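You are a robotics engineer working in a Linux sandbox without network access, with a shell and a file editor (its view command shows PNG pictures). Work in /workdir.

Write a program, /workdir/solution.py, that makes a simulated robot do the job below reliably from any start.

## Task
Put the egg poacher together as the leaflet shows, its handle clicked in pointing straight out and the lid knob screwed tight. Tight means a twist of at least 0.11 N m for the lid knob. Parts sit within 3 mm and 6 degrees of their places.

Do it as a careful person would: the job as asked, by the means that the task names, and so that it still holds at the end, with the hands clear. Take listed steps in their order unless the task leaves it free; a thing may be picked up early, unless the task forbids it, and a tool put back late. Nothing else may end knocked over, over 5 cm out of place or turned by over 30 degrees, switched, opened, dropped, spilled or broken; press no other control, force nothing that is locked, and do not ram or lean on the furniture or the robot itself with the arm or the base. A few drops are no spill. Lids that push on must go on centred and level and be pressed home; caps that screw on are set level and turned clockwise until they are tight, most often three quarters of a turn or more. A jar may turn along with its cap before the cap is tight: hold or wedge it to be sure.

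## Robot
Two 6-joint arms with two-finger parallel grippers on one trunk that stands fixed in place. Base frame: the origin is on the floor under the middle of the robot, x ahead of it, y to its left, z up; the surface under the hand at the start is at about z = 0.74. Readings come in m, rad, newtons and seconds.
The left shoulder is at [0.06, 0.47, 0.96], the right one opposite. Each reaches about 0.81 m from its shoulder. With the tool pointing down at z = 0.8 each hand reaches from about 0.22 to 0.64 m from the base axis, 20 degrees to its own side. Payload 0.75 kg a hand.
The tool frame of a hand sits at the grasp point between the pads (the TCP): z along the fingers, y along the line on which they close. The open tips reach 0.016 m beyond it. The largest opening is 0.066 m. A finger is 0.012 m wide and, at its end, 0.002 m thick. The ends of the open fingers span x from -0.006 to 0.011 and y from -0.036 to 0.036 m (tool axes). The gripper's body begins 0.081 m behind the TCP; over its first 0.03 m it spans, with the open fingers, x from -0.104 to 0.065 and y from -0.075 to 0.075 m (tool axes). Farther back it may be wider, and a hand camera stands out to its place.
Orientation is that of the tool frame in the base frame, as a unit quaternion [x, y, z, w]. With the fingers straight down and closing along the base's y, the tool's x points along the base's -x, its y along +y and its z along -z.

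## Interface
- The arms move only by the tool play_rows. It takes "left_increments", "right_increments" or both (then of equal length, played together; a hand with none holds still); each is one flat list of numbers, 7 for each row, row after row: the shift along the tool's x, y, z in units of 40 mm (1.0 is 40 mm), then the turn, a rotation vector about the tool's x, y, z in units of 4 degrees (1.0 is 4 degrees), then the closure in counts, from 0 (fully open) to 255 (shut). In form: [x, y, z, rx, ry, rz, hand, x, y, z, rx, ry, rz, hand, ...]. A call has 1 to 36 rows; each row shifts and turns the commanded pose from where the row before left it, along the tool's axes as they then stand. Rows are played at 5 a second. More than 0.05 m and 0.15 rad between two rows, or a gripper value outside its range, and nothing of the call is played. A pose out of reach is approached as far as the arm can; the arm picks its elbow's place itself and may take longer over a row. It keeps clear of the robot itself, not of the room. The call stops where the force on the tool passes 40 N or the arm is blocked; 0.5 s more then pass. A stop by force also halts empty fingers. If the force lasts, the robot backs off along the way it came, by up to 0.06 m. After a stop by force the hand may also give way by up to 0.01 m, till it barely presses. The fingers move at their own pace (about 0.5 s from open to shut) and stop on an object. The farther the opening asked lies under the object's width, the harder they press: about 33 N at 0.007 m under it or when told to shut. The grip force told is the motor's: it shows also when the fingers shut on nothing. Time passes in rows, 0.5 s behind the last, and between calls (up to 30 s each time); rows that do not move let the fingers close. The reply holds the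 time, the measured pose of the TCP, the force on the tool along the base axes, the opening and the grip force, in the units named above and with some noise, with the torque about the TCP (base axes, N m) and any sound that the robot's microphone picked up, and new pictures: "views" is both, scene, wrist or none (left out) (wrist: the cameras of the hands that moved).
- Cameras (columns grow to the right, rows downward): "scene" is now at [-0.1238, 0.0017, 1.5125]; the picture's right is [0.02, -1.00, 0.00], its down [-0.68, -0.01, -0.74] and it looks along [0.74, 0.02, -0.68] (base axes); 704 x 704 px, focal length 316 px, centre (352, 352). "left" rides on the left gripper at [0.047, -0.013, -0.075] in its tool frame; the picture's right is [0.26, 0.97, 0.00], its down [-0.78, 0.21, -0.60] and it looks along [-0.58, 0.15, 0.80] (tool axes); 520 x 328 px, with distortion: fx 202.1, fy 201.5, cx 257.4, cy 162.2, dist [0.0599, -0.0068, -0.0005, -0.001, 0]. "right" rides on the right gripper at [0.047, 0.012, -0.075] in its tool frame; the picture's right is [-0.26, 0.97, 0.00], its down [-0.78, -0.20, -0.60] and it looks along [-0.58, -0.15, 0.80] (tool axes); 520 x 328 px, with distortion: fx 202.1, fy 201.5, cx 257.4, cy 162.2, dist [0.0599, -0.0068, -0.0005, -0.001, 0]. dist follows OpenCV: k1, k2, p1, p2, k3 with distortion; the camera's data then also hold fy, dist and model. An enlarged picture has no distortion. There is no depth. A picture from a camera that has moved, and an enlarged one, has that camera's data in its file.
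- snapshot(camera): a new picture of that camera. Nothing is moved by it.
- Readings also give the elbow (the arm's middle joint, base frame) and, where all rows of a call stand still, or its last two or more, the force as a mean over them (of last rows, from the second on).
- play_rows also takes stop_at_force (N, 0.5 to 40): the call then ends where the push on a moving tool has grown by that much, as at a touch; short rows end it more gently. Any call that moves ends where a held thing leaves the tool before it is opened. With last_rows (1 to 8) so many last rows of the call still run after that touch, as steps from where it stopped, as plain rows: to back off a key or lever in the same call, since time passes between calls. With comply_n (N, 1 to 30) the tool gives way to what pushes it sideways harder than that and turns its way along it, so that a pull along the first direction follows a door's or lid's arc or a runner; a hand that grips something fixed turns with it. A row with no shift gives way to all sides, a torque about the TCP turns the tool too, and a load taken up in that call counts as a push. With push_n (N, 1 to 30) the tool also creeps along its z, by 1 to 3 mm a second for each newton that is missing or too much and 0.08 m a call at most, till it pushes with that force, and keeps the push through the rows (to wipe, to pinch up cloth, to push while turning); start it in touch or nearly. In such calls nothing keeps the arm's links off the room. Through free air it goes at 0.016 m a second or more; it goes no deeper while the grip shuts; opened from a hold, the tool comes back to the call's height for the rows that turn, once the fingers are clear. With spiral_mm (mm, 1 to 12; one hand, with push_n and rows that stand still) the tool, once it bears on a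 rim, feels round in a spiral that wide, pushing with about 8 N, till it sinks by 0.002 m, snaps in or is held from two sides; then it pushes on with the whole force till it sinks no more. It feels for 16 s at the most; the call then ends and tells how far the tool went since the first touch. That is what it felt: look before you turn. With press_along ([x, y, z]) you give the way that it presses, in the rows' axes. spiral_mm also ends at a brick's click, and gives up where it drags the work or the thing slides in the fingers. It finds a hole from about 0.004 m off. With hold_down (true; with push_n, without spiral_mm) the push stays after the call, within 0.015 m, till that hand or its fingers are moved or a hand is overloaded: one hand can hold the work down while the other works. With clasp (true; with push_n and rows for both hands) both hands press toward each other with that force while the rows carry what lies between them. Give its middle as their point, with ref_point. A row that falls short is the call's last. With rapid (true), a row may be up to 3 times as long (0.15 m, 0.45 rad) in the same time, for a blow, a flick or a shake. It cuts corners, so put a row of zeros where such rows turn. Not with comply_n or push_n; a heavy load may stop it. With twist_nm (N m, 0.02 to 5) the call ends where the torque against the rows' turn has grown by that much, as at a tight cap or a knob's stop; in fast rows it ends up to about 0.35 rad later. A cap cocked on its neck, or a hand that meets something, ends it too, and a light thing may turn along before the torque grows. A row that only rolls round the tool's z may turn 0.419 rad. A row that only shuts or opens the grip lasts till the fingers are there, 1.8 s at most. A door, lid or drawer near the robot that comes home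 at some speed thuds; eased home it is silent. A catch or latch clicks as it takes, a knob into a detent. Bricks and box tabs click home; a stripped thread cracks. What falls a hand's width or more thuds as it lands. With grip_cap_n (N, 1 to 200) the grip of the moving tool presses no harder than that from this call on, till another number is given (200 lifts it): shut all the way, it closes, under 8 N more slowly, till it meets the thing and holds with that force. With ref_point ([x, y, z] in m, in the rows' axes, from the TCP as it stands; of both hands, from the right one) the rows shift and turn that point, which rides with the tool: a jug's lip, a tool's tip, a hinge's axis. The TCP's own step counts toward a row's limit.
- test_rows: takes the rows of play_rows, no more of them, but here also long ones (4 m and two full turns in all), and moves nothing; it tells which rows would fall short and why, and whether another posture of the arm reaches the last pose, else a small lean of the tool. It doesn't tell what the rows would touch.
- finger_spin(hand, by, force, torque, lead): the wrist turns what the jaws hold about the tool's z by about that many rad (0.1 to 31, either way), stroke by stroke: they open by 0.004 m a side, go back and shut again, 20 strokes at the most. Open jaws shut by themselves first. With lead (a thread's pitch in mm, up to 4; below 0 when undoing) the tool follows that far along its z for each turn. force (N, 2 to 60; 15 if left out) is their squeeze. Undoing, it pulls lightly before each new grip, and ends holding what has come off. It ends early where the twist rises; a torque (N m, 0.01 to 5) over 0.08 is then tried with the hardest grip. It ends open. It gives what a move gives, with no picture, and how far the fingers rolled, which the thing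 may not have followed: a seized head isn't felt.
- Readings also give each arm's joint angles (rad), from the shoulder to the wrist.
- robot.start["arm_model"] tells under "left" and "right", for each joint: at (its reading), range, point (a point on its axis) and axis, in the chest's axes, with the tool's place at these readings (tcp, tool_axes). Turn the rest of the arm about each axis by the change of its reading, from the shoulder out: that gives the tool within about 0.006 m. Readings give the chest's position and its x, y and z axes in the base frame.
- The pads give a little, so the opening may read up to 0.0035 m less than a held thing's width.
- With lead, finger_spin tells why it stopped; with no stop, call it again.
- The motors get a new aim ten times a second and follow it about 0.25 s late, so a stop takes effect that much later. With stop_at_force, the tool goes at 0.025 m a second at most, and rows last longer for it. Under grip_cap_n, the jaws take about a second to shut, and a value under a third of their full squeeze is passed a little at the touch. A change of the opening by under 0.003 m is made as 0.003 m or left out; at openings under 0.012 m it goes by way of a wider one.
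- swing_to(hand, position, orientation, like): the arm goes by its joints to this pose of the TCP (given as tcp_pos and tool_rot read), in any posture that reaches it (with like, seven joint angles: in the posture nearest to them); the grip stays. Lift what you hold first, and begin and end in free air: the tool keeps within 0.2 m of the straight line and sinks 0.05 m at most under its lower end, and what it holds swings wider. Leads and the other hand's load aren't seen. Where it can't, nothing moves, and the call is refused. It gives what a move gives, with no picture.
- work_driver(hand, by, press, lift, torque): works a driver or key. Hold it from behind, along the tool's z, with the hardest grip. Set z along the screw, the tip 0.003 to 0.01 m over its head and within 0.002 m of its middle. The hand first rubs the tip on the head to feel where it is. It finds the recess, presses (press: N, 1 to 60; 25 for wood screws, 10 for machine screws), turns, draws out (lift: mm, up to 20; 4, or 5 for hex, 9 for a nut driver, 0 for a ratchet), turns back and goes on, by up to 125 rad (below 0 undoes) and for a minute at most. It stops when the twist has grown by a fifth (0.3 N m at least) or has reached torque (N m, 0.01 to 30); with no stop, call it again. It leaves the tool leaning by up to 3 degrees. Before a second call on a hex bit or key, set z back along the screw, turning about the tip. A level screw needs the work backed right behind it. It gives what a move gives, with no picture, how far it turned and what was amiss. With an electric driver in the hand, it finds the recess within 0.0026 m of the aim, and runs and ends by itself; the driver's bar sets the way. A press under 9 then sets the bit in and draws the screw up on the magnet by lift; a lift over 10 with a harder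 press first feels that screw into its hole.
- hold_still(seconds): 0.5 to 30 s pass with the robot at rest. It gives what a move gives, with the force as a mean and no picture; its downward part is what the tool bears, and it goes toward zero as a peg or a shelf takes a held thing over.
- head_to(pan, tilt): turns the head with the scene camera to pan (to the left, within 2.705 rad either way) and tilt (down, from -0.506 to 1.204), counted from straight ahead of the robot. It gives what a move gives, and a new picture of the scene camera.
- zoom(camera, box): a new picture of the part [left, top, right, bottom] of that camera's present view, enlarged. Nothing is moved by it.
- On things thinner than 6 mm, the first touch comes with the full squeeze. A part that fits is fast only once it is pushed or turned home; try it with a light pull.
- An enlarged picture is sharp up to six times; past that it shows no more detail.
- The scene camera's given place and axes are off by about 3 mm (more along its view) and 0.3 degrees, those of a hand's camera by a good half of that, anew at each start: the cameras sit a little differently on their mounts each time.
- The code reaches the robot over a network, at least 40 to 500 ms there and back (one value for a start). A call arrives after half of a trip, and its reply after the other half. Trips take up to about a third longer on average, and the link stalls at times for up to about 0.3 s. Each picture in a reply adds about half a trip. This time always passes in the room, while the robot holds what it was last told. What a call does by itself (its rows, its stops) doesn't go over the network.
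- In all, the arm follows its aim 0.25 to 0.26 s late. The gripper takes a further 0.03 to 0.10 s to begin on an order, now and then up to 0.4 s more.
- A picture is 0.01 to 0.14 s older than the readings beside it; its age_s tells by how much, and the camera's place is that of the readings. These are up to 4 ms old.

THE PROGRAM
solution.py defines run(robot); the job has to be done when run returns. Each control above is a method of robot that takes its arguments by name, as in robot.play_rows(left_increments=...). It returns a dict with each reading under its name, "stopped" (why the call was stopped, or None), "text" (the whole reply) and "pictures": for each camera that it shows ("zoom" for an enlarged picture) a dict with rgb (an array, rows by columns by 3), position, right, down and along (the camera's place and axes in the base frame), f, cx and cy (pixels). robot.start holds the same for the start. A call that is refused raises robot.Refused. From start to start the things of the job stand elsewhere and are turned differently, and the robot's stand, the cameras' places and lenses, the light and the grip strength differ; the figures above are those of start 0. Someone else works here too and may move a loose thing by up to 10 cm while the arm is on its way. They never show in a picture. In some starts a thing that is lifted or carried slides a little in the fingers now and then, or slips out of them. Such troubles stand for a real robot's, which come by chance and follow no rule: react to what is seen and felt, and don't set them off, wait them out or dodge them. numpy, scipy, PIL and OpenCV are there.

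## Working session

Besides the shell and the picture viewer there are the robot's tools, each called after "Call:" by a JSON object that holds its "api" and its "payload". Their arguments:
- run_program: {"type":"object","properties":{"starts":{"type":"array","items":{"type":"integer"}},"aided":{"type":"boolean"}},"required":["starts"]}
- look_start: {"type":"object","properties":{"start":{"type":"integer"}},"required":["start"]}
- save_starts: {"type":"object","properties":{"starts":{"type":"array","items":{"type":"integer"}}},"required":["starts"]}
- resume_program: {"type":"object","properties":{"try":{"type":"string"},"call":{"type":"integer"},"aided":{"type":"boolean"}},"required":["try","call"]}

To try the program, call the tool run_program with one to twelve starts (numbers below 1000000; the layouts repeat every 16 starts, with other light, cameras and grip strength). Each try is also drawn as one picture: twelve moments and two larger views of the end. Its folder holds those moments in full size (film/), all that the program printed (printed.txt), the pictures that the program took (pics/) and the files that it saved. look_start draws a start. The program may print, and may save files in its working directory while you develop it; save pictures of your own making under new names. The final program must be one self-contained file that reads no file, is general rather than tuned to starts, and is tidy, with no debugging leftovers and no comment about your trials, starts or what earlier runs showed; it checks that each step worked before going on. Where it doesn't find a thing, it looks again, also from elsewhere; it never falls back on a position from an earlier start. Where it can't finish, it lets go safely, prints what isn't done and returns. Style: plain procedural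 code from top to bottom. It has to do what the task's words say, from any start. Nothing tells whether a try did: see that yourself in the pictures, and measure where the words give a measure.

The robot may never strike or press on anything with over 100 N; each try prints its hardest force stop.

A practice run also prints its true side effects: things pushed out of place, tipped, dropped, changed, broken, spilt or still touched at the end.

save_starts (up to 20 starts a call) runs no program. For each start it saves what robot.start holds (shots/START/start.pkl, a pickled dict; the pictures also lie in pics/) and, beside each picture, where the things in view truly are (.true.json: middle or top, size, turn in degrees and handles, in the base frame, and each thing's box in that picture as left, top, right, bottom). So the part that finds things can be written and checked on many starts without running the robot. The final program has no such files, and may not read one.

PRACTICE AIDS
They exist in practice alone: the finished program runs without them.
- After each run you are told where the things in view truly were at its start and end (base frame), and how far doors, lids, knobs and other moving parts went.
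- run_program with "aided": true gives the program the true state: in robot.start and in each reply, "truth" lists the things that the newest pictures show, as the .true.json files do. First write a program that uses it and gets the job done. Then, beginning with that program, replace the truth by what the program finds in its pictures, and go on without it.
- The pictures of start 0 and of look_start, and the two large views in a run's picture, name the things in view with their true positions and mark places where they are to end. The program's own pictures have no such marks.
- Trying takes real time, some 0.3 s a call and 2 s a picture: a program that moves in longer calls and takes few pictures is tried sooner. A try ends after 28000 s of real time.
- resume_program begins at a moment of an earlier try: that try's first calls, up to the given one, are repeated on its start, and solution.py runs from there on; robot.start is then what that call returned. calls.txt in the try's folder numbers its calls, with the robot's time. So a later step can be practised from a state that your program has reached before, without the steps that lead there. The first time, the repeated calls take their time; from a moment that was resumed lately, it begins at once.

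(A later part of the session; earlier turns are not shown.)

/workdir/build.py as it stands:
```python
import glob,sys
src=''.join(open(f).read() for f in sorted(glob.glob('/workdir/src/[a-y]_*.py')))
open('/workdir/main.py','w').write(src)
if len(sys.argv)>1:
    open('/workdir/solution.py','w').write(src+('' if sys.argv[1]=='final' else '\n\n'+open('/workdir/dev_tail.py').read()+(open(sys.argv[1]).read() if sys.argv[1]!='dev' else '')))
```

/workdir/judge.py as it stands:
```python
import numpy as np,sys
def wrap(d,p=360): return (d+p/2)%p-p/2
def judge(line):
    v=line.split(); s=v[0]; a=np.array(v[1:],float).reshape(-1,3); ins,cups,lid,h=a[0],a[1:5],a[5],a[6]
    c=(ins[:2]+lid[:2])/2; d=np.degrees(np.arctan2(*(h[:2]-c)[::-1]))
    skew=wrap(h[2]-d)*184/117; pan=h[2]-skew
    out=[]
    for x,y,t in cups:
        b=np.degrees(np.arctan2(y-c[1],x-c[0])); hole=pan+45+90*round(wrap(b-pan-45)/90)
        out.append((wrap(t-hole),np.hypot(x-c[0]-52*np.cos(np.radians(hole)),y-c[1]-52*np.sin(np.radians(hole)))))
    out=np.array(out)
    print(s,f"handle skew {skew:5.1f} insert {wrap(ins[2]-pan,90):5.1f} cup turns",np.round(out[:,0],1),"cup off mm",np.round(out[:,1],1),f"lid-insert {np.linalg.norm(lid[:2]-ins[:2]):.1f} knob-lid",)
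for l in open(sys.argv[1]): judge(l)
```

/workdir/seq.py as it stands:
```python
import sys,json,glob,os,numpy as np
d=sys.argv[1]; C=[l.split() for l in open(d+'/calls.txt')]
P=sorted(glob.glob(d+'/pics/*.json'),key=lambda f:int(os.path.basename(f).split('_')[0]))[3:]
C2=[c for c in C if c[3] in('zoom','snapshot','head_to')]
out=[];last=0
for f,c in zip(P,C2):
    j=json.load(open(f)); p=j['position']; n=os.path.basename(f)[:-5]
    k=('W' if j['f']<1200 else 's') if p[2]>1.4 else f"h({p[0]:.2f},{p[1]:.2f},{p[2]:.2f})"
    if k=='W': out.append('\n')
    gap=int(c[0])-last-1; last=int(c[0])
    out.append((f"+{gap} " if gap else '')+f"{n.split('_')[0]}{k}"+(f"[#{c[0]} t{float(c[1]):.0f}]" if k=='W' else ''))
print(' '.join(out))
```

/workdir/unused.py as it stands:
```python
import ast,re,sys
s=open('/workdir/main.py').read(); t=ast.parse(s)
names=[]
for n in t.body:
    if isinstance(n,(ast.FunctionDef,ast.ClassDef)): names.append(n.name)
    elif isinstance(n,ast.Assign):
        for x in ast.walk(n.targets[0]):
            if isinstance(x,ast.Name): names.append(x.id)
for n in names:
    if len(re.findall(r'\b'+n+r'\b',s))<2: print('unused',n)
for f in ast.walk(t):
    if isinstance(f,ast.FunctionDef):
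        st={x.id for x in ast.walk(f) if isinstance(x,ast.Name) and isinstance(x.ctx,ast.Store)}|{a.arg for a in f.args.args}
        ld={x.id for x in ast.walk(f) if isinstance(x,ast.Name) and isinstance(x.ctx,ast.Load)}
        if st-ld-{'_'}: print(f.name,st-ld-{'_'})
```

```bash
cd /workdir; python3 build.py final; awk 'length>120' solution.py; python3 unused.py; grep -n -i -E "open\(|pickle|import |truth|debug|trial|print\(" solution.py; cp solution.py final_v2.py
```

```text
7:from contextlib import suppress
8:from types import SimpleNamespace
10:import cv2
11:import numpy as np
12:from scipy.spatial.transform import Rotation
1512:            print("While clearing the hands:", mishap)
1539:            print("Mishap:", mishap)
1547:    print("Not done: " + "; ".join(undone) if undone else "The egg poacher is put together.")
```

Call:
{"api": "run_program", "payload": {"starts": [68,69,70,71,72,73,74,75,76,77,78,79]}}

```text
start 68: the program ran to its end; ended at 1046 s after 682 calls; force stops 0; side effects: none; picture: runs/035_start68/film.png
truly, at the start (base frame, m): poacher insert middle [0.574, 0.191, 0.766], turned 68.0 degrees; poaching cup middle [0.372, 0.206, 0.767], turned 167.0 degrees; poaching cup middle [0.344, 0.004, 0.762], turned -96.0 degrees; poaching cup middle [0.432, -0.078, 0.774], turned 87.0 degrees; poaching cup middle [0.328, -0.223, 0.762], turned 96.0 degrees; glass poacher lid middle [0.667, -0.557, 0.782], turned 85.0 degrees; lid knob middle [0.337, -0.392, 0.754], turned -31.0 degrees; pan handle middle [0.425, -0.438, 0.775], turned -90.0 degrees; beech pastry board middle [0.55, -0.17, 0.756], turned -90.0 degrees; poacher pan middle [0.59, -0.138, 0.781], turned -90.0 degrees
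truly, at the end (base frame, m): poacher insert middle [0.521, -0.262, 0.808], turned 90.0 degrees; poaching cup middle [0.483, -0.298, 0.795], turned -136.0 degrees; poaching cup middle [0.557, -0.299, 0.795], turned -45.0 degrees; poaching cup middle [0.484, -0.225, 0.795], turned 134.0 degrees; poaching cup middle [0.558, -0.225, 0.795], turned 44.0 degrees; glass poacher lid middle [0.521, -0.263, 0.836], turned 104.0 degrees; lid knob middle [0.521, -0.263, 0.872], turned -21.0 degrees; pan handle middle [0.518, -0.448, 0.791], turned -90.0 degrees; pepper pot middle [0.305, -0.855, 0.773], turned -90.0 degrees
The egg poacher is put together.

start 69: the program ran to its end; ended at 1026 s after 632 calls; force stops 0; side effects: none; picture: runs/035_start69/film.png
truly, at the start (base frame, m): poacher insert middle [0.639, 0.143, 0.766], turned 92.0 degrees; poaching cup middle [0.383, -0.138, 0.762], turned -28.0 degrees; poaching cup middle [0.388, 0.191, 0.762], turned -85.0 degrees; poaching cup middle [0.411, 0.034, 0.762], turned 149.0 degrees; poaching cup middle [0.411, -0.26, 0.762], turned -6.0 degrees; glass poacher lid middle [0.687, -0.604, 0.784], turned 112.0 degrees; lid knob middle [0.419, -0.418, 0.754], turned -102.0 degrees; pan handle middle [0.475, -0.488, 0.775], turned -90.0 degrees; poacher pan middle [0.64, -0.188, 0.781], turned -90.0 degrees
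truly, at the end (base frame, m): poacher insert middle [0.506, -0.266, 0.808], turned 90.0 degrees; poaching cup middle [0.542, -0.303, 0.795], turned -45.0 degrees; poaching cup middle [0.468, -0.302, 0.795], turned -135.0 degrees; poaching cup middle [0.469, -0.229, 0.795], turned 135.0 degrees; poaching cup middle [0.543, -0.229, 0.795], turned 45.0 degrees; glass poacher lid middle [0.505, -0.266, 0.836], turned 115.0 degrees; lid knob middle [0.505, -0.266, 0.872], turned -100.0 degrees; pan handle middle [0.51, -0.45, 0.791], turned -89.0 degrees; pepper pot middle [0.355, -0.905, 0.773], turned -90.0 degrees
Mishap: the cup 3 is not where it was
The egg poacher is put together.

start 70: the program ran to its end; ended at 1158 s after 728 calls; force stops 0; side effects: none; picture: runs/035_start70/film.png
truly, at the start (base frame, m): poacher insert middle [0.648, 0.272, 0.766], turned 81.0 degrees; poaching cup middle [0.454, 0.36, 0.774], turned -48.0 degrees; poaching cup middle [0.37, 0.204, 0.767], turned 99.0 degrees; poaching cup middle [0.431, -0.176, 0.774], turned -36.0 degrees; poaching cup middle [0.354, -0.058, 0.762], turned -60.0 degrees; glass poacher lid middle [0.644, -0.475, 0.783], turned -117.0 degrees; lid knob middle [0.364, -0.27, 0.754], turned -167.0 degrees; pan handle middle [0.425, -0.338, 0.775], turned -90.0 degrees; poacher pan middle [0.59, -0.038, 0.781], turned -90.0 degrees; beech pastry board middle [0.55, -0.07, 0.756], turned -90.0 degrees
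truly, at the end (base frame, m): poacher insert middle [0.473, -0.152, 0.808], turned 101.0 degrees; poaching cup middle [0.502, -0.109, 0.795], turned 59.0 degrees; poaching cup middle [0.43, -0.123, 0.795], turned 146.0 degrees; poaching cup middle [0.516, -0.181, 0.795], turned -34.0 degrees; poaching cup middle [0.443, -0.195, 0.795], turned -122.0 degrees; glass poacher lid middle [0.471, -0.153, 0.836], turned -89.0 degrees; lid knob middle [0.471, -0.153, 0.872], turned -143.0 degrees; pan handle middle [0.508, -0.333, 0.791], turned -78.0 degrees; pepper pot middle [0.305, -0.755, 0.773], turned -90.0 degrees; salt pot middle [0.305, -0.835, 0.773], turned -90.0 degrees
Mishap: the right hand was stopped: stopped in row 7 (right hand): the held thing left the tool; the commanded pose is now the measured one
Mishap: the knob catches before it is down
The egg poacher is put together.

start 71: the program ran to its end; ended at 2110 s after 1211 calls; force stops 3, the hardest at 43 N; side effects: none; picture: runs/035_start71/film.png
truly, at the start (base frame, m): poacher insert middle [0.586, 0.298, 0.766], turned 97.0 degrees; poaching cup middle [0.396, 0.339, 0.774], turned -175.0 degrees; poaching cup middle [0.432, 0.217, 0.774], turned -180.0 degrees; poaching cup middle [0.343, 0.161, 0.762], turned 88.0 degrees; poaching cup middle [0.418, -0.003, 0.774], turned 94.0 degrees; glass poacher lid middle [0.591, -0.427, 0.785], turned -107.0 degrees; lid knob middle [0.362, -0.153, 0.754], turned 22.0 degrees; pan handle middle [0.425, -0.338, 0.775], turned -90.0 degrees; beech pastry board middle [0.55, -0.07, 0.756], turned -90.0 degrees; poacher pan middle [0.59, -0.038, 0.781], turned -90.0 degrees
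truly, at the end (base frame, m): poacher insert middle [0.51, -0.119, 0.808], turned 102.0 degrees; poaching cup middle [0.482, -0.163, 0.795], turned -123.0 degrees; poaching cup middle [0.467, -0.091, 0.795], turned 148.0 degrees; poaching cup middle [0.538, -0.076, 0.795], turned 58.0 degrees; poaching cup middle [0.554, -0.147, 0.795], turned -34.0 degrees; glass poacher lid middle [0.408, -0.076, 0.817], turned 85.0 degrees; lid knob middle [0.389, -0.069, 0.852], turned -47.0 degrees; pan handle middle [0.55, -0.298, 0.791], turned -76.0 degrees; pepper pot middle [0.305, -0.755, 0.773], turned -90.0 degrees; salt pot middle [0.305, -0.835, 0.773], turned -90.0 degrees
Mishap: the pan has been moved
Mishap: the pan has been moved
Mishap: the knob is not where it was
Mishap: the knob is not where it was
Mishap: the knob is not where it was
Mishap: the knob is not where it was
Mishap: the left hand was stopped: stopped in row 14 (left hand): the force on the tool passed its limit at 40 N (the readings are from after the stop); the commanded pose is now the measured one
Mishap: the knob is not where it was
Mishap: the right hand was stopped: stopped in row 4 (right hand): the force on the tool passed its limit at 43 N (the readings are from after the stop); the commanded pose is now the measured one
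Mishap: the left hand does not get down to the knob
Mishap: the knob is not where it was
Mishap: the left hand was stopped: stopped in row 4 (left hand): the force on the tool passed its limit at 40 N (the readings are from after the stop); the commanded pose is now the measured one
Mishap: the knob is not where it was
Mishap: the pan is not to be seen
Mishap: the knob is not where it was
Mishap: the knob is not where it was
Mishap: the pan is not to be seen
Mishap: the knob is not where it was
Mishap: the pan is not to be seen
Mishap: the pan is not to be seen
Mishap: the pan is not to be seen
Not done: the knob is not fitted; the lid may not sit right; the knob is not tight

start 72: the program ran to its end; ended at 1163 s after 752 calls; force stops 0; side effects: none; picture: runs/035_start72/film.png
truly, at the start (base frame, m): poacher insert middle [0.625, 0.286, 0.766], turned -105.0 degrees; poaching cup middle [0.451, 0.131, 0.774], turned 111.0 degrees; poaching cup middle [0.346, 0.359, 0.762], turned -158.0 degrees; poaching cup middle [0.328, 0.1, 0.762], turned 156.0 degrees; poaching cup middle [0.398, -0.079, 0.774], turned -119.0 degrees; glass poacher lid middle [0.613, -0.434, 0.785], turned 108.0 degrees; lid knob middle [0.34, -0.324, 0.754], turned -88.0 degrees; pan handle middle [0.425, -0.338, 0.775], turned -90.0 degrees; beech pastry board middle [0.55, -0.07, 0.756], turned -90.0 degrees; poacher pan middle [0.59, -0.038, 0.781], turned -90.0 degrees
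truly, at the end (base frame, m): poacher insert middle [0.45, -0.101, 0.808], turned -84.0 degrees; poaching cup middle [0.417, -0.141, 0.795], turned -130.0 degrees; poaching cup middle [0.482, -0.06, 0.795], turned 50.0 degrees; poaching cup middle [0.41, -0.067, 0.795], turned 139.0 degrees; poaching cup middle [0.49, -0.133, 0.795], turned -38.0 degrees; glass poacher lid middle [0.448, -0.102, 0.836], turned 109.0 degrees; lid knob middle [0.448, -0.102, 0.872], turned -80.0 degrees; pan handle middle [0.469, -0.285, 0.791], turned -83.0 degrees; pepper pot middle [0.305, -0.755, 0.773], turned -90.0 degrees; salt pot middle [0.305, -0.835, 0.773], turned -90.0 degrees
The egg poacher is put together.

start 73: the program ran to its end; ended at 1195 s after 728 calls; force stops 0; side effects: none; picture: runs/035_start73/film.png
truly, at the start (base frame, m): poacher insert middle [0.615, 0.231, 0.766], turned -98.0 degrees; poaching cup middle [0.432, 0.215, 0.774], turned 0.0 degrees; poaching cup middle [0.35, 0.184, 0.762], turned -94.0 degrees; poaching cup middle [0.329, 0.027, 0.762], turned -71.0 degrees; poaching cup middle [0.37, -0.136, 0.767], turned -123.0 degrees; glass poacher lid middle [0.567, -0.479, 0.785], turned -7.0 degrees; lid knob middle [0.342, -0.307, 0.754], turned -106.0 degrees; pan handle middle [0.425, -0.437, 0.775], turned -90.0 degrees; beech pastry board middle [0.55, -0.17, 0.756], turned -90.0 degrees; poacher pan middle [0.59, -0.138, 0.781], turned -90.0 degrees
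truly, at the end (base frame, m): poacher insert middle [0.46, -0.119, 0.808], turned -90.0 degrees; poaching cup middle [0.423, -0.083, 0.795], turned 135.0 degrees; poaching cup middle [0.496, -0.083, 0.795], turned 44.0 degrees; poaching cup middle [0.496, -0.156, 0.795], turned -44.0 degrees; poaching cup middle [0.423, -0.155, 0.795], turned -135.0 degrees; glass poacher lid middle [0.461, -0.119, 0.836], turned 4.0 degrees; lid knob middle [0.461, -0.119, 0.872], turned -102.0 degrees; pan handle middle [0.46, -0.303, 0.791], turned -90.0 degrees; pepper pot middle [0.305, -0.855, 0.773], turned -90.0 degrees
Mishap: the right hand was stopped: stopped in row 5 (right hand): the held thing left the tool; the commanded pose is now the measured one
Mishap: the right hand was stopped: stopped in row 5 (right hand): the held thing left the tool; the commanded pose is now the measured one
The egg poacher is put together.

start 74: the program ran to its end; ended at 1197 s after 814 calls; force stops 0; side effects: none; picture: runs/035_start74/film.png
truly, at the start (base frame, m): poacher insert middle [0.637, 0.258, 0.766], turned -92.0 degrees; poaching cup middle [0.342, 0.28, 0.762], turned 90.0 degrees; poaching cup middle [0.346, -0.018, 0.762], turned -5.0 degrees; poaching cup middle [0.428, 0.176, 0.774], turned -145.0 degrees; poaching cup middle [0.432, -0.029, 0.774], turned 180.0 degrees; glass poacher lid middle [0.696, -0.466, 0.784], turned -95.0 degrees; lid knob middle [0.419, -0.137, 0.766], turned 98.0 degrees; pan handle middle [0.425, -0.388, 0.775], turned -90.0 degrees; beech pastry board middle [0.55, -0.12, 0.756], turned -90.0 degrees; poacher pan middle [0.59, -0.088, 0.781], turned -90.0 degrees
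truly, at the end (base frame, m): poacher insert middle [0.498, -0.212, 0.808], turned -91.0 degrees; poaching cup middle [0.536, -0.176, 0.795], turned 46.0 degrees; poaching cup middle [0.533, -0.249, 0.795], turned -46.0 degrees; poaching cup middle [0.46, -0.248, 0.795], turned -137.0 degrees; poaching cup middle [0.461, -0.174, 0.795], turned 134.0 degrees; glass poacher lid middle [0.498, -0.212, 0.836], turned -81.0 degrees; lid knob middle [0.498, -0.212, 0.872], turned 76.0 degrees; pan handle middle [0.497, -0.397, 0.791], turned -90.0 degrees; pepper pot middle [0.305, -0.805, 0.773], turned -90.0 degrees; salt pot middle [0.305, -0.885, 0.773], turned -90.0 degrees
Mishap: the right hand does not get down to the knob
The egg poacher is put together.

start 75: the program ran to its end; ended at 985 s after 664 calls; force stops 0; side effects: none; picture: runs/035_start75/film.png
truly, at the start (base frame, m): poacher insert middle [0.629, 0.301, 0.766], turned 12.0 degrees; poaching cup middle [0.337, 0.099, 0.762], turned -47.0 degrees; poaching cup middle [0.372, 0.243, 0.767], turned -66.0 degrees; poaching cup middle [0.43, -0.087, 0.774], turned -148.0 degrees; poaching cup middle [0.336, -0.1, 0.762], turned -13.0 degrees; glass poacher lid middle [0.642, -0.448, 0.784], turned 135.0 degrees; lid knob middle [0.342, -0.254, 0.754], turned -112.0 degrees; pan handle middle [0.425, -0.338, 0.775], turned -90.0 degrees; beech pastry board middle [0.55, -0.07, 0.756], turned -90.0 degrees; poacher pan middle [0.59, -0.038, 0.781], turned -90.0 degrees
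truly, at the end (base frame, m): poacher insert middle [0.477, -0.139, 0.808], turned 2.0 degrees; poaching cup middle [0.441, -0.178, 0.795], turned -133.0 degrees; poaching cup middle [0.512, -0.102, 0.795], turned 49.0 degrees; poaching cup middle [0.438, -0.104, 0.795], turned 137.0 degrees; poaching cup middle [0.514, -0.175, 0.795], turned -41.0 degrees; glass poacher lid middle [0.478, -0.138, 0.836], turned 148.0 degrees; lid knob middle [0.478, -0.138, 0.872], turned -127.0 degrees; pan handle middle [0.486, -0.322, 0.791], turned -87.0 degrees; pepper pot middle [0.305, -0.755, 0.773], turned -90.0 degrees; salt pot middle [0.305, -0.835, 0.773], turned -90.0 degrees
The egg poacher is put together.

start 76: the program ran to its end; ended at 1171 s after 729 calls; force stops 0; side effects: none; picture: runs/035_start76/film.png
truly, at the start (base frame, m): poacher insert middle [0.636, 0.251, 0.766], turned 127.0 degrees; poaching cup middle [0.346, 0.03, 0.762], turned -173.0 degrees; poaching cup middle [0.328, 0.199, 0.762], turned -153.0 degrees; poaching cup middle [0.332, -0.077, 0.762], turned 16.0 degrees; poaching cup middle [0.436, 0.152, 0.774], turned 23.0 degrees; glass poacher lid middle [0.679, -0.492, 0.782], turned 41.0 degrees; lid knob middle [0.452, -0.183, 0.766], turned -90.0 degrees; pan handle middle [0.425, -0.388, 0.775], turned -90.0 degrees; beech pastry board middle [0.55, -0.12, 0.756], turned -90.0 degrees; poacher pan middle [0.59, -0.088, 0.781], turned -90.0 degrees
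truly, at the end (base frame, m): poacher insert middle [0.475, -0.163, 0.808], turned 89.0 degrees; poaching cup middle [0.439, -0.126, 0.795], turned 135.0 degrees; poaching cup middle [0.437, -0.199, 0.795], turned -137.0 degrees; poaching cup middle [0.511, -0.2, 0.795], turned -45.0 degrees; poaching cup middle [0.512, -0.126, 0.795], turned 48.0 degrees; glass poacher lid middle [0.476, -0.162, 0.836], turned 70.0 degrees; lid knob middle [0.476, -0.162, 0.872], turned -82.0 degrees; pan handle middle [0.472, -0.346, 0.791], turned -91.0 degrees; pepper pot middle [0.305, -0.805, 0.773], turned -90.0 degrees; salt pot middle [0.305, -0.885, 0.773], turned -90.0 degrees
Mishap: the cup 1 is not where it was
Mishap: the right hand does not get down to the knob
The egg poacher is put together.

start 77: the program ran to its end; ended at 1047 s after 679 calls; force stops 0; side effects: none; picture: runs/035_start77/film.png
truly, at the start (base frame, m): poacher insert middle [0.583, 0.272, 0.766], turned 1.0 degrees; poaching cup middle [0.401, 0.29, 0.774], turned 92.0 degrees; poaching cup middle [0.462, 0.084, 0.774], turned -164.0 degrees; poaching cup middle [0.329, 0.0, 0.762], turned 105.0 degrees; poaching cup middle [0.345, -0.314, 0.762], turned -92.0 degrees; glass poacher lid middle [0.605, -0.464, 0.785], turned 101.0 degrees; lid knob middle [0.405, -0.057, 0.766], turned 178.0 degrees; pan handle middle [0.425, -0.388, 0.775], turned -90.0 degrees; beech pastry board middle [0.55, -0.12, 0.756], turned -90.0 degrees; poacher pan middle [0.59, -0.088, 0.781], turned -90.0 degrees
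truly, at the end (base frame, m): poacher insert middle [0.445, -0.159, 0.808], turned 0.0 degrees; poaching cup middle [0.481, -0.123, 0.795], turned 44.0 degrees; poaching cup middle [0.407, -0.195, 0.795], turned -136.0 degrees; poaching cup middle [0.408, -0.122, 0.795], turned 134.0 degrees; poaching cup middle [0.481, -0.196, 0.795], turned -44.0 degrees; glass poacher lid middle [0.445, -0.159, 0.836], turned 117.0 degrees; lid knob middle [0.445, -0.159, 0.872], turned 174.0 degrees; pan handle middle [0.446, -0.342, 0.791], turned -89.0 degrees; pepper pot middle [0.305, -0.805, 0.773], turned -90.0 degrees; salt pot middle [0.305, -0.885, 0.773], turned -90.0 degrees
Mishap: the right hand was stopped: stopped in row 5 (right hand): the held thing left the tool; the commanded pose is now the measured one
Mishap: the cup 3 is not where it was
The egg poacher is put together.

start 78: the program ran to its end; ended at 1086 s after 679 calls; force stops 0; side effects: none; picture: runs/035_start78/film.png
truly, at the start (base frame, m): poacher insert middle [0.597, 0.249, 0.766], turned 7.0 degrees; poaching cup middle [0.416, 0.246, 0.774], turned -57.0 degrees; poaching cup middle [0.356, 0.122, 0.762], turned -54.0 degrees; poaching cup middle [0.346, -0.141, 0.762], turned 91.0 degrees; poaching cup middle [0.428, -0.312, 0.774], turned 92.0 degrees; glass poacher lid middle [0.62, -0.571, 0.785], turned 69.0 degrees; lid knob middle [0.343, -0.213, 0.754], turned 162.0 degrees; pan handle middle [0.425, -0.438, 0.775], turned -90.0 degrees; beech pastry board middle [0.55, -0.17, 0.756], turned -90.0 degrees; poacher pan middle [0.59, -0.138, 0.781], turned -90.0 degrees
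truly, at the end (base frame, m): poacher insert middle [0.491, -0.238, 0.808], turned 0.0 degrees; poaching cup middle [0.453, -0.275, 0.795], turned -135.0 degrees; poaching cup middle [0.527, -0.275, 0.795], turned -44.0 degrees; poaching cup middle [0.527, -0.201, 0.795], turned 46.0 degrees; poaching cup middle [0.454, -0.202, 0.795], turned 135.0 degrees; glass poacher lid middle [0.491, -0.236, 0.836], turned 73.0 degrees; lid knob middle [0.491, -0.236, 0.872], turned 50.0 degrees; pan handle middle [0.49, -0.421, 0.791], turned -89.0 degrees; pepper pot middle [0.305, -0.855, 0.773], turned -90.0 degrees
The egg poacher is put together.

start 79: the program ran to its end; ended at 1194 s after 687 calls; force stops 0; side effects: none; picture: runs/035_start79/film.png
truly, at the start (base frame, m): poacher insert middle [0.663, 0.245, 0.766], turned -68.0 degrees; poaching cup middle [0.362, 0.3, 0.762], turned 163.0 degrees; poaching cup middle [0.464, 0.119, 0.774], turned -110.0 degrees; poaching cup middle [0.351, -0.13, 0.762], turned -173.0 degrees; poaching cup middle [0.335, 0.152, 0.762], turned -148.0 degrees; glass poacher lid middle [0.607, -0.394, 0.785], turned 0.0 degrees; lid knob middle [0.328, 0.05, 0.754], turned -84.0 degrees; pan handle middle [0.425, -0.388, 0.775], turned -90.0 degrees; beech pastry board middle [0.55, -0.12, 0.756], turned -90.0 degrees; poacher pan middle [0.59, -0.088, 0.781], turned -90.0 degrees
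truly, at the end (base frame, m): poacher insert middle [0.467, -0.168, 0.808], turned -92.0 degrees; poaching cup middle [0.505, -0.133, 0.795], turned 42.0 degrees; poaching cup middle [0.428, -0.203, 0.795], turned -137.0 degrees; poaching cup middle [0.431, -0.13, 0.795], turned 133.0 degrees; poaching cup middle [0.502, -0.206, 0.795], turned -47.0 degrees; glass poacher lid middle [0.468, -0.168, 0.836], turned 16.0 degrees; lid knob middle [0.468, -0.168, 0.872], turned -86.0 degrees; pan handle middle [0.461, -0.352, 0.791], turned -92.0 degrees; pepper pot middle [0.305, -0.805, 0.773], turned -90.0 degrees; salt pot middle [0.305, -0.885, 0.773], turned -90.0 degrees
The egg poacher is put together.
```

```bash
cd /workdir; cat > e035.txt <<'EOF'
68 521 -262 90 483 -298 -136 557 -299 -45 484 -225 134 558 -225 44 521 -263 104 518 -448 -90
69 506 -266 90 542 -303 -45 468 -302 -135 469 -229 135 543 -229 45 505 -266 115 510 -450 -89
70 473 -152 101 502 -109 59 430 -123 146 516 -181 -34 443 -195 -122 471 -153 -89 508 -333 -78
72 450 -101 -84 417 -141 -130 482 -60 50 410 -67 139 490 -133 -38 448 -102 109 469 -285 -83
73 460 -119 -90 423 -83 135 496 -83 44 496 -156 -44 423 -155 -135 461 -119 4 460 -303 -90
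74 498 -212 -91 536 -176 46 533 -249 -46 460 -248 -137 461 -174 134 498 -212 -81 497 -397 -90
75 477 -139 2 441 -178 -133 512 -102 49 438 -104 137 514 -175 -41 478 -138 148 486 -322 -87
76 475 -163 89 439 -126 135 437 -199 -137 511 -200 -45 512 -126 48 476 -162 70 472 -346 -91
77 445 -159 0 481 -123 44 407 -195 -136 408 -122 134 481 -196 -44 445 -159 117 446 -342 -89
78 491 -238 0 453 -275 -135 527 -275 -44 527 -201 46 454 -202 135 491 -236 73 490 -421 -89
79 467 -168 -92 505 -133 42 428 -203 -137 431 -130 133 502 -206 -47 468 -168 16 461 -352 -92
EOF
python3 judge.py e035.txt; python3 seq.py runs/035_start71 | sed -E 's/\+1 //g; s/0\.([0-9][0-9])/.\1/g' | tail -n +13 | cut -c1-520 | head -16
```

```text
68 handle skew   1.5 insert   1.5 cup turns [0.5 1.5 0.5 0.5] cup off mm [0.4 1.2 1.2 1.8] lid-insert 1.0 knob-lid
69 handle skew  -0.6 insert  -1.6 cup turns [-1.6 -1.6 -1.6 -1.6] cup off mm [1.8 2.5 1.8 2. ] lid-insert 1.0 knob-lid
70 handle skew   1.1 insert   0.1 cup turns [3.1 0.1 0.1 2.1] cup off mm [0.9 1.1 1.2 0.6] lid-insert 2.2 knob-lid
72 handle skew   1.2 insert   0.2 cup turns [-0.8 -0.8 -1.8  1.2] cup off mm [1.2 1.2 2.1 1.6] lid-insert 2.2 knob-lid
73 handle skew   0.2 insert   0.2 cup turns [ 0.2 -0.8  1.2  0.2] cup off mm [1.3 1.6 1.1 0.8] lid-insert 1.0 knob-lid
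74 handle skew   0.5 insert  -0.5 cup turns [ 1.5 -0.5 -1.5 -0.5] cup off mm [1.  1.5 1.  1.1] lid-insert 0.0 knob-lid
75 handle skew   0.5 insert  -0.5 cup turns [-0.5  1.5 -0.5  1.5] cup off mm [1.8 1.9 1.4 2.3] lid-insert 1.4 knob-lid
76 handle skew   0.1 insert   0.1 cup turns [ 1.1 -0.9  1.1  4.1] cup off mm [1.1 1.1 0.5 1.1] lid-insert 1.4 knob-lid
77 handle skew   1.1 insert   0.1 cup turns [-0.9 -0.9 -0.9  1.1] cup off mm [1.1 1.4 0.3 0.7] lid-insert 0.0 knob-lid
78 handle skew   2.1 insert   1.1 cup turns [1.1 2.1 2.1 1.1] cup off mm [2.  0.6 1.4 2.6] lid-insert 2.0 knob-lid
79 handle skew   0.0 insert   0.0 cup turns [-1.  0.  0.  0.] cup off mm [0.7 1.5 1.1 0.9] lid-insert 1.0 knob-lid
 +18 451W[#404 t662] 452s 453s 456h(.39,-.23,.96) 458h(.40,-.22,.94) 460h(.38,.01,.87) 462h(.40,.03,.85) +11 475h(.40,.04,.88) 477s 478h(.42,-.18,.94) +21 500h(.42,-.18,.86) 
 +4 506W[#456 t743] 507s 509h(.36,-.15,.99) 511h(.36,-.14,.97) 513h(.25,-.13,.93) 515h(.25,-.13,.91) +12 529h(.25,-.14,.92) 531s 532h(.39,-.10,.99) 
 +26 560W[#508 t822] 561s 563h(.48,-.26,1.00) 565h(.48,-.25,.97) 567h(.35,-.01,.93) 569h(.35,-.01,.91) +12 582h(.35,-.01,.93) 584s 585h(.51,-.21,.99) +19 606h(.51,-.21,.91) 607s +2 610s 611h(.51,-.21,.98) 
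 +27 640W[#586 t935] 641s 643h(.44,-.18,.97) 645h(.44,-.17,.95) 647h(.27,.04,.92) 649h(.27,.06,.89) +12 663h(.27,.05,.91) 665s 666h(.49,-.11,.97) 
 +27 695W[#639 t1018] 696s 698h(.36,.38,.94) 700h(.36,.37,.92) +12 713h(.35,.38,.93) 715h(.25,.03,.92) 
 +17 734W[#677 t1079] 735s 736s 738h(.51,-.27,.99) 740h(.52,-.26,.97) 742h(.27,-.05,.93) 744h(.28,-.04,.91) +12 757h(.27,-.05,.92) 759s 761h(.47,-.23,.98) 
 +25 787W[#729 t1159] 788s 790h(.38,-.16,1.03) 792h(.38,-.15,1.01) 794h(.60,-.45,.95) 796h(.60,-.45,.92) +12 810h(.59,-.45,.94) 812s 813h(.43,-.14,1.01) +16 830h(.43,-.14,.93) 831s +2 834s 835h(.42,-.14,1.01) +20 857h(.40,-.14,.93) 
 +4 862W[#802 t1268] 863s 865h(.39,-.19,1.03) 867h(.40,-.19,1.01) 869h(.43,-.15,1.01) 871h(.42,-.15,.97) +13 885h(.42,-.15,1.00) 887s 889h(.45,-.17,1.02) +13 903h(.45,-.17,.95) 904s +2 907s +2 910h(.70,-.44,.95) 
 +20 931W[#870 t1376] 932s 933s 936h(.37,-.16,1.02) 938h(.38,-.16,1.00) 940h(.61,-.44,.94) 942h(.61,-.44,.92) +11 954h(.60,-.44,.93) 956s 957h(.43,-.14,1.00) +17 975h(.43,-.14,.92) 
 +4 981W[#918 t1453] 982s 984h(.41,-.19,1.06) 986h(.41,-.18,1.04) 988h(.27,-.26,.92) 990h(.27,-.28,.91) 992h(.27,-.28,.91) 994h(.27,-.28,.88) +12 1007h(.27,-.28,.90) 1009s 1010h(.44,-.12,1.03) +15 1026h(.44,-.12,.96) 1028h(.44,-.12,.96) 1031h(.45,-.12,.96) 1032s +2 1035s +2 1038h(.32,-.02,.92) 
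 +6 1045W[#981 t1572] 1046s 1047s 1048s 1049s 1051h(.34,-.06,.92) 
 +4 1056W[#992 t1601] 1057s 1058s 1059s 1060s 1062h(.34,-.06,.92) 
 +4 1068W[#1003 t1630] 1069s 1071h(.27,-.14,1.11) 1072h(.27,-.14,1.11) 1073h(.27,-.14,1.11) +2 1076h(.57,-.38,.88) 
 +4 1081W[#1016 t1664] 1082s 1083s 1084s 1085s 1087h(.27,-.13,1.10) 1088h(.27,-.13,1.10) 1089h(.27,-.13,1.10) +2 1092h(.54,-.26,.93) 
 +4 1097W[#1032 t1706] 1098s 1099s 1100s 1102s +2 1105h(.34,-.04,.92) 
 +5 1111W[#1045 t1742] 1112s 1114h(.27,-.13,1.11) 1115h(.27,-.13,1.11) 1116h(.27,-.13,1.11) 1117h(.27,-.13,1.11) 1119h(.46,-.19,1.11) 1120h(.46,-.19,1.11) 1121h(.46,-.19,1.11) 1122h(.46,-.19,1.11) +2 1125h(.55,-.33,.90) 
```

```bash
cd /workdir && ls && cmp solution.py final_v2.py && echo same && wc -l solution.py && ls runs | tail -15
```

```text
__pycache__
build.py
cl.sh
corr.pkl
dev_tail.py
dv.py
e031.txt
e032.txt
e035.txt
ed.py
final_v1.py
final_v2.py
fl.sh
g1.py
g2.py
g3.py
g4.py
g5.py
g6.py
g7.py
g8.py
g9.py
geo.py
hs.py
iy.py
judge.py
k1.py
k2.py
kin.py
kn.py
lg.sh
lib.py
main.py
mont.py
op.py
ov.py
p1.py
p2.py
p3.py
p4.py
p5.py
p6.py
p7.py
p8.py
p9.py
pics
rs.py
runs
seq.py
shots
solution.py
sp.py
src
st.py
start0
t1.py
t10.py
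t11.py
t12.py
t13.py
t14.py
t15.py
t16.py
t17.py
t18.py
t19.py
t2.py
t20.py
t21.py
t22.py
t23.py
t24.py
t25.py
t26.py
t27.py
t28.py
t29.py
t3.py
t30.py
t4.py
t5.py
t6.py
t7.py
t8.py
t9.py
tr.py
unused.py
vis.py
vision.py
x1.py
x2.py
x3.py
x4.py
x5.py
x6.py
x7.py
x8.py
x9.py
same
1547 solution.py
034_start57
034_start58
034_start60
035_start68
035_start69
035_start70
035_start71
035_start72
035_start73
035_start74
035_start75
035_start76
035_start77
035_start78
035_start79
```

```bash
cd /workdir && cat src/h_steps.py
```

```text
# ---------------------------------------------------------------- the leaflet's steps

# How far over its seat a part meets the seat's rim, and how far over it the part has surely gone past that rim.
RIM = {"handle": 12.4 * MM, "insert": 15.5 * MM, **dict.fromkeys(CUPS, 20 * MM), "lid": 7 * MM, "knob": 11 * MM}
PAST_RIM = {"handle": 9.5 * MM, "insert": 4 * MM, **dict.fromkeys(CUPS, 5 * MM), "lid": 3.2 * MM, "knob": 8 * MM}
THREAD = 4 * 360


def look_at_seat(job, name, T):
    """Measures the place of what a part goes onto. The empty hand looks from nearly the posture T in which it will
    come back with the part, so that the arm's errors cancel, but drawn back so far that its camera sees the whole."""
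    base = base_of(name)
    back = unit(T[:3, 0] * [1, 1, 0])
    view = moved(T, 60 * MM * UP + np.clip((job.places[base][:3, 3] - T[:3, 3]) @ back + 55 * MM, 0, 80 * MM) * back)
    travel(job, "right", moved(view, 30 * MM * UP))
    sight(job, "right", base)
    follow(job, "right", [view], 10 * MM)
    sight(job, "right", base)


def fetch(job, name):
    """Picks a part up with the right hand, having looked at its seat. Tells the seat."""
    base, upright = base_of(name), name == "knob"
    grip = choose_grip(job, "right", name, seats(job, name), upright)
    seat = within(job.places[base], grip.goal)
    look_at_seat(job, name, grip.goal @ grip.pose)
    seat, lean = job.places[base] @ seat, job.lean["right"]
    pick_up(job, "right", name, seat[None], upright)
    job.lean["right"] = lean
    return seat


def load_pose(job):
    return tool(job, "right") @ job.grasp["right"]


def spot_pan(job, radius):
    """The pan's close-up and its fit, within radius of where the last survey found it, and the pose that the held
    part would have in that picture if the arm were true."""
    last = job.surveyed["pan"][0]
    pic = close_up(job, carry(last, [0.04, 0, 0.04]))
    load = last @ within(job.places["pan"], load_pose(job))
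    covers = [(PARTS[job.held["right"]], load)]
    return pic, locate(pic, assembly(job, pic, GROUPS["pan"]), [last], radius, loose(5, 0.05, 2, 0.1), covers), load


def twist_of_insert(job, pic, pan, load):
    """By how many degrees the scene camera shows the held insert to be turned farther than the hand takes it to be."""
    guesses = [moved(load, rise * MM * UP) @ spin(a) for rise in (-6, 0, 6) for a in range(-8, 9, 4)]
    fit = locate(pic, INSERT, guesses, 10 * MM, loose(4, 2, 3), keep=9)
    return np.degrees(gap(load, fit.pose)[5] - gap(job.surveyed["pan"][0], pan.pose)[5]) if fit.score > 0.4 else 0.0


def miss(job, seat):
    """How far beside its seat the scene camera shows the held part to be as it rests on the seat's rim, and where it
    shows the pan."""
    name = job.held["right"]
    pic, pan, load = spot_pan(job, 20 * MM)
    base, seat = (pan.pose @ within(job.places["pan"], T) for T in (job.places[base_of(name)], seat))
    load[2, 3] = min(load[2, 3], seat[2, 3] + RIM[name])
    covers = [(PARTS[base_of(name)], base)] if name != "knob" else []
    fit = locate(pic, PARTS[name], [load], 8 * MM, loose(4, 1, 1, 0.3), covers)
    return np.clip(gap(seat, fit.pose)[:3] * [1, 1, 0], -20 * MM, 20 * MM), pan.pose


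def press(job, force, steps, **options):
    """Plays steps while the right hand presses straight down."""
    down = [float(v) for v in -read_pose(job, "right")[2, :3]]
    return play(job, "right", steps, push_n=force, press_along=down, **options)


def is_in(job, seat):
    """Whether the held part has gone past its seat's rim all round. It may have slid in the fingers, so it looks."""
    name = job.held["right"]
    if name in ("insert", "lid") or load_pose(job)[2, 3] - seat[2, 3] > PAST_RIM[name]:
        sight_load(job, "right")
    cocked = name in ("insert", "lid") and tilt_of(load_pose(job)) > (2.5 if name == "lid" else 6)
    return load_pose(job)[2, 3] - seat[2, 3] < PAST_RIM[name] and not cocked


def put_on(job, name):
    """Fetches a part and brings it down into its seat. Where it catches on the rim, it feels for the opening or
    tries again with a better aim, which follows the pan if that is nudged. Tells the seat."""
    seat = aim = fetch(job, name)
    pan, above = job.surveyed["pan"][0], (RIM[name] + 4 * MM) * UP
    for attempt in range(5):
        way = slant("right", holding(job, "right", aim))
        (rise_to if attempt else travel)(job, "right", moved(holding(job, "right", aim), above + 60 * MM * way))
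        pic, seen, load = spot_pan(job, (20 if attempt else 6) * MM)
        nudge = seen.pose @ within(job.places["pan"], seat) - pan @ within(job.places["pan"], seat)
        if seen.score < 0.35 or np.linalg.norm(nudge[:2, 3]) > (10 if attempt else 3) * MM:
            raise Mishap("the pan has been moved")
        if attempt:
            aim, pan = moved(aim, nudge[:3, 3] * [1, 1, 0]), seen.pose
        elif name == "insert":
            back = spin(-twist_of_insert(job, pic, seen, load))
            put(job, "pan", job.places["pan"] @ back)
            seat = aim = seat @ back
        sight_load(job, "right")
        short = lower(job, "right", moved(holding(job, "right", aim), above), way)
        if np.linalg.norm(short[:2]) > 1.5 * MM and attempt < 2:
            continue
        sink(job, "right", RIM[name] + 12 * MM)
        for feeling in ({}, {"spiral_mm": 5}):
            if name in ("handle", "knob") and not is_in(job, seat):
                press(job, 7, np.zeros((6, 6)), **feeling)
        if is_in(job, seat):
            return seat
        off, pan = miss(job, seat)
        aim = moved(seat, gap(seat, load_pose(job))[:3] * [1, 1, 0] - off)
    raise Mishap(f"the {name} does not go into its seat")


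def note_seated(job, name, seat):
    job.held["right"], job.places[name] = None, seat
    job.seated.append(name)


def roll(degrees, rows):
    """Steps that turn the tool about its own axis, clockwise as seen from behind it."""
    return np.tile([0, 0, 0, 0, 0, np.radians(degrees) / rows], (rows, 1))


def straighten_handle(job):
    """Swings the handle about its peg till it points straight out, for the pan may have turned as the peg went in."""
    for _ in range(6):
        pic, pan, load = spot_pan(job, 30 * MM)
        load[2, 3] = pan.pose[2, 3] + HANDLE_SEAT[2, 3] + 2 * MM
        handle = locate(pic, HANDLE, [load @ spin(a) for a in (-3, 0, 3)], 12 * MM, loose(4, 0.7, 2, 0.7))
        if pan.score < 0.35 or handle.score < 0.3:
            break
        skew = skew_of(pan.pose, handle.pose)
        if abs(skew) < 2 or job.snapped:
            return
        play(job, "right", roll(skew, 6))
    raise Mishap("the handle cannot be set straight")


def click_in_handle(job):
    """Sets the handle's peg into the pan's lug and presses, harder each time, till it is heard to snap in.
    The hand eases off before it lets go."""
    job.snapped = False
    seat = put_on(job, "handle")
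    straighten_handle(job)
    for force in (14, 20, 25, 30, 30):
        if not job.snapped:
            press(job, force, np.zeros((8, 6)))
    if not job.snapped:
        raise Mishap("the handle does not click in")
    note_seated(job, "handle", seat)
    for _ in range(4):
        if job.now["right_ft_force"][2] > 11:
            follow(job, "right", [moved(tool(job, "right"), 5 * MM * UP)])
    let_go(job, "right")


def grip_knob_anew(job, at):
    """Eases off, opens the fingers, stands the hand upright, turns it back by whole lobes to about a roll of the
    wrist, and grips again."""
    sunk = job.places["knob"][2, 3] + 28 * MM - tool(job, "right")[2, 3]
    pressed = (2 if job.now["stopped"] else 6) * MM
    follow(job, "right", [moved(tool(job, "right"), (pressed + np.clip(sunk + 2 * MM, -2 * MM, 5 * MM)) * UP)])
    set_fingers(job, "right", 56 * MM)
    if tilt_of(tool(job, "right") @ DOWN) > 2:
        follow(job, "right", [levelled(tool(job, "right") @ DOWN) @ DOWN])
    play(job, "right", roll(30 * round((at - roll_of("right", tool(job, "right"))) / 30), 12))
    height = tool(job, "right")[2, 3] - job.places["knob"][2, 3]
    if not 36 * MM < set_fingers(job, "right", 0.0) < 44 * MM or not 15 * MM < height < 39 * MM:
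        raise Mishap("the right hand has lost its grip on the knob")


def turn_knob(job, force, steps, torque):
    """Turns the gripped knob on while pressing on it. Tells how far it went, and whether the twist stopped it."""
    before = roll_of("right", tool(job, "right"))
    stopped = press(job, force, steps, twist_nm=torque)
    turn = roll_of("right", tool(job, "right")) - before
    job.turned += turn
    return turn, "torque grew" in (stopped or "")


def tighten_knob(job):
    """Screws the gripped knob down, stroke by stroke, till the twist rises. Then it tightens it slowly, pressing so
    that the lid cannot turn along, till it turns no farther. That counts only at the end of the thread."""
    for count in range(12):
        if count or tilt_of(tool(job, "right") @ DOWN) > 2 or roll_of("right", tool(job, "right")) > 100:
            grip_knob_anew(job, -120)
        stroke = 120 - roll_of("right", tool(job, "right"))
        stopped = turn_knob(job, 4, roll(stroke, min(36, round(stroke / 6.5))), 0.08)[1]
        if stopped and job.turned < THREAD - 90:
            raise Mishap("the knob catches before it is down")
        for _ in range(3 if stopped else 0):
            grip_knob_anew(job, 0)
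            press(job, 10, np.zeros((6, 6)))
            turn, stopped = turn_knob(job, 10, roll(36, 36), 0.17)
            if not stopped:
                break
            if turn < 3:
                job.tight = True
                return let_go(job, "right")
    raise Mishap("the knob does not get tight")


def next_step(job):
    """Does the next thing that the leaflet asks for, or that makes way for it."""
    far = from_shoulder("right", job.places["pan"][:3, 3])
    if far > 0.58 and job.seated[-1:] == ["lid"]:
        return shift(job, job.seated.pop())
    if not job.seated or far > 0.56 and "lid" not in job.seated:
        goal, crowd, kept_free = work_spot(job)
        if crowd:
            return shift(job, crowd[0], kept_free)
        if gap(job.places["pan"], goal)[:3].any():
            return draw_pan(job, goal)
    if "knob" in job.seated:
        take_hold(job, "right", "knob", job.places["knob"][None], upright=True)
        job.held["right"] = None
        return tighten_knob(job)
    name = next(name for name in PARTS if name != "pan" and name not in job.seated)
    choices = [cup for cup in CUPS if cup not in job.seated] if name in CUPS else [name]
    cost, name = min((choose_grip(job, "right", name, seats(job, name), name == "knob").cost, name) for name in choices)
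    if cost > (6.5 if name == "insert" else 10) * (1 + job.shifts[name]):
        job.shifts[name] += 1
        return shift(job, name)
    job.tries[name] += 1
    if name == "handle":
        return click_in_handle(job)
    note_seated(job, name, put_on(job, name))
    return tighten_knob(job) if name == "knob" else let_go(job, "right")


def clear_hands(job):
    """Stands what a hand still holds on a free place of the table, and takes the hands up and away."""
    for hand, name in job.held.items():
        if name and name != "pan" and job.now[hand + "_opening"] > 0.3 * MM:
            rise_to(job, hand, moved(tool(job, hand), 50 * MM * UP))
            job.places[name] = tool(job, hand) @ job.grasp[hand]
            goals = free_spot(job, hand, name)[0]
            ends = np.array([holding(job, hand, goal) for goal in goals])
            set_down(job, hand, goals[strain(job, hand, ends, 0.05, posts_round(job, name)).argmin()])
        elif np.linalg.norm(gap(tool(job, hand), PARKED[hand])[:3]) > 0.04:
            let_go(job, hand)


def recover(job):
    """Clears the hands after a mishap. A part that cannot be stood on the table is at last let go where it is."""
    for attempt in range(4):
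        try:
            return clear_hands(job)
        except (Mishap, job.robot.Refused) as mishap:
            print("While clearing the hands:", mishap)
            if attempt > 0:
                job.held = dict.fromkeys(SHOULDER)


def begin(robot):
    job = SimpleNamespace(robot=robot, now=robot.start, places={}, surveyed={}, seated=[], doubted=set(), tight=False,
                          tries=dict.fromkeys(PARTS, 0), shifts=dict.fromkeys(PARTS, 0), misses=dict.fromkeys(PARTS, 0),
                          snapped=False, turned=0.0, touched=set(), mount={}, mount_told={}, lens={}, descent={},
                          grasp={}, held=dict.fromkeys(SHOULDER), opening=dict.fromkeys(SHOULDER, OPEN),
                          lean=dict.fromkeys(SHOULDER, np.zeros(2)),
                          lean_spread=dict.fromkeys(SHOULDER, np.radians(4) ** 2 * np.eye(2)))
    for hand in SHOULDER:
        measure_mount(job, hand, robot.start["pictures"][hand])
    job.scene = act(job, "head_to", pan=-0.1, tilt=0.86)["pictures"]["scene"]
    return job


def run(robot):
    job, mishaps = begin(robot), 0
    for _ in range(80):
        try:
            survey(job)
            if job.tight:
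                break
            next_step(job)
        except (Mishap, robot.Refused) as mishap:
            print("Mishap:", mishap)
            mishaps += 1
            recover(job)
            if mishaps > 20:
                break
    undone = [f"the {name} is not fitted" for name in PARTS if name != "pan" and name not in job.seated]
    undone += [f"the {name} may not sit right" for name in job.doubted if name in job.seated]
    undone += [] if job.tight else ["the knob is not tight"]
    print("Not done: " + "; ".join(undone) if undone else "The egg poacher is put together.")
```

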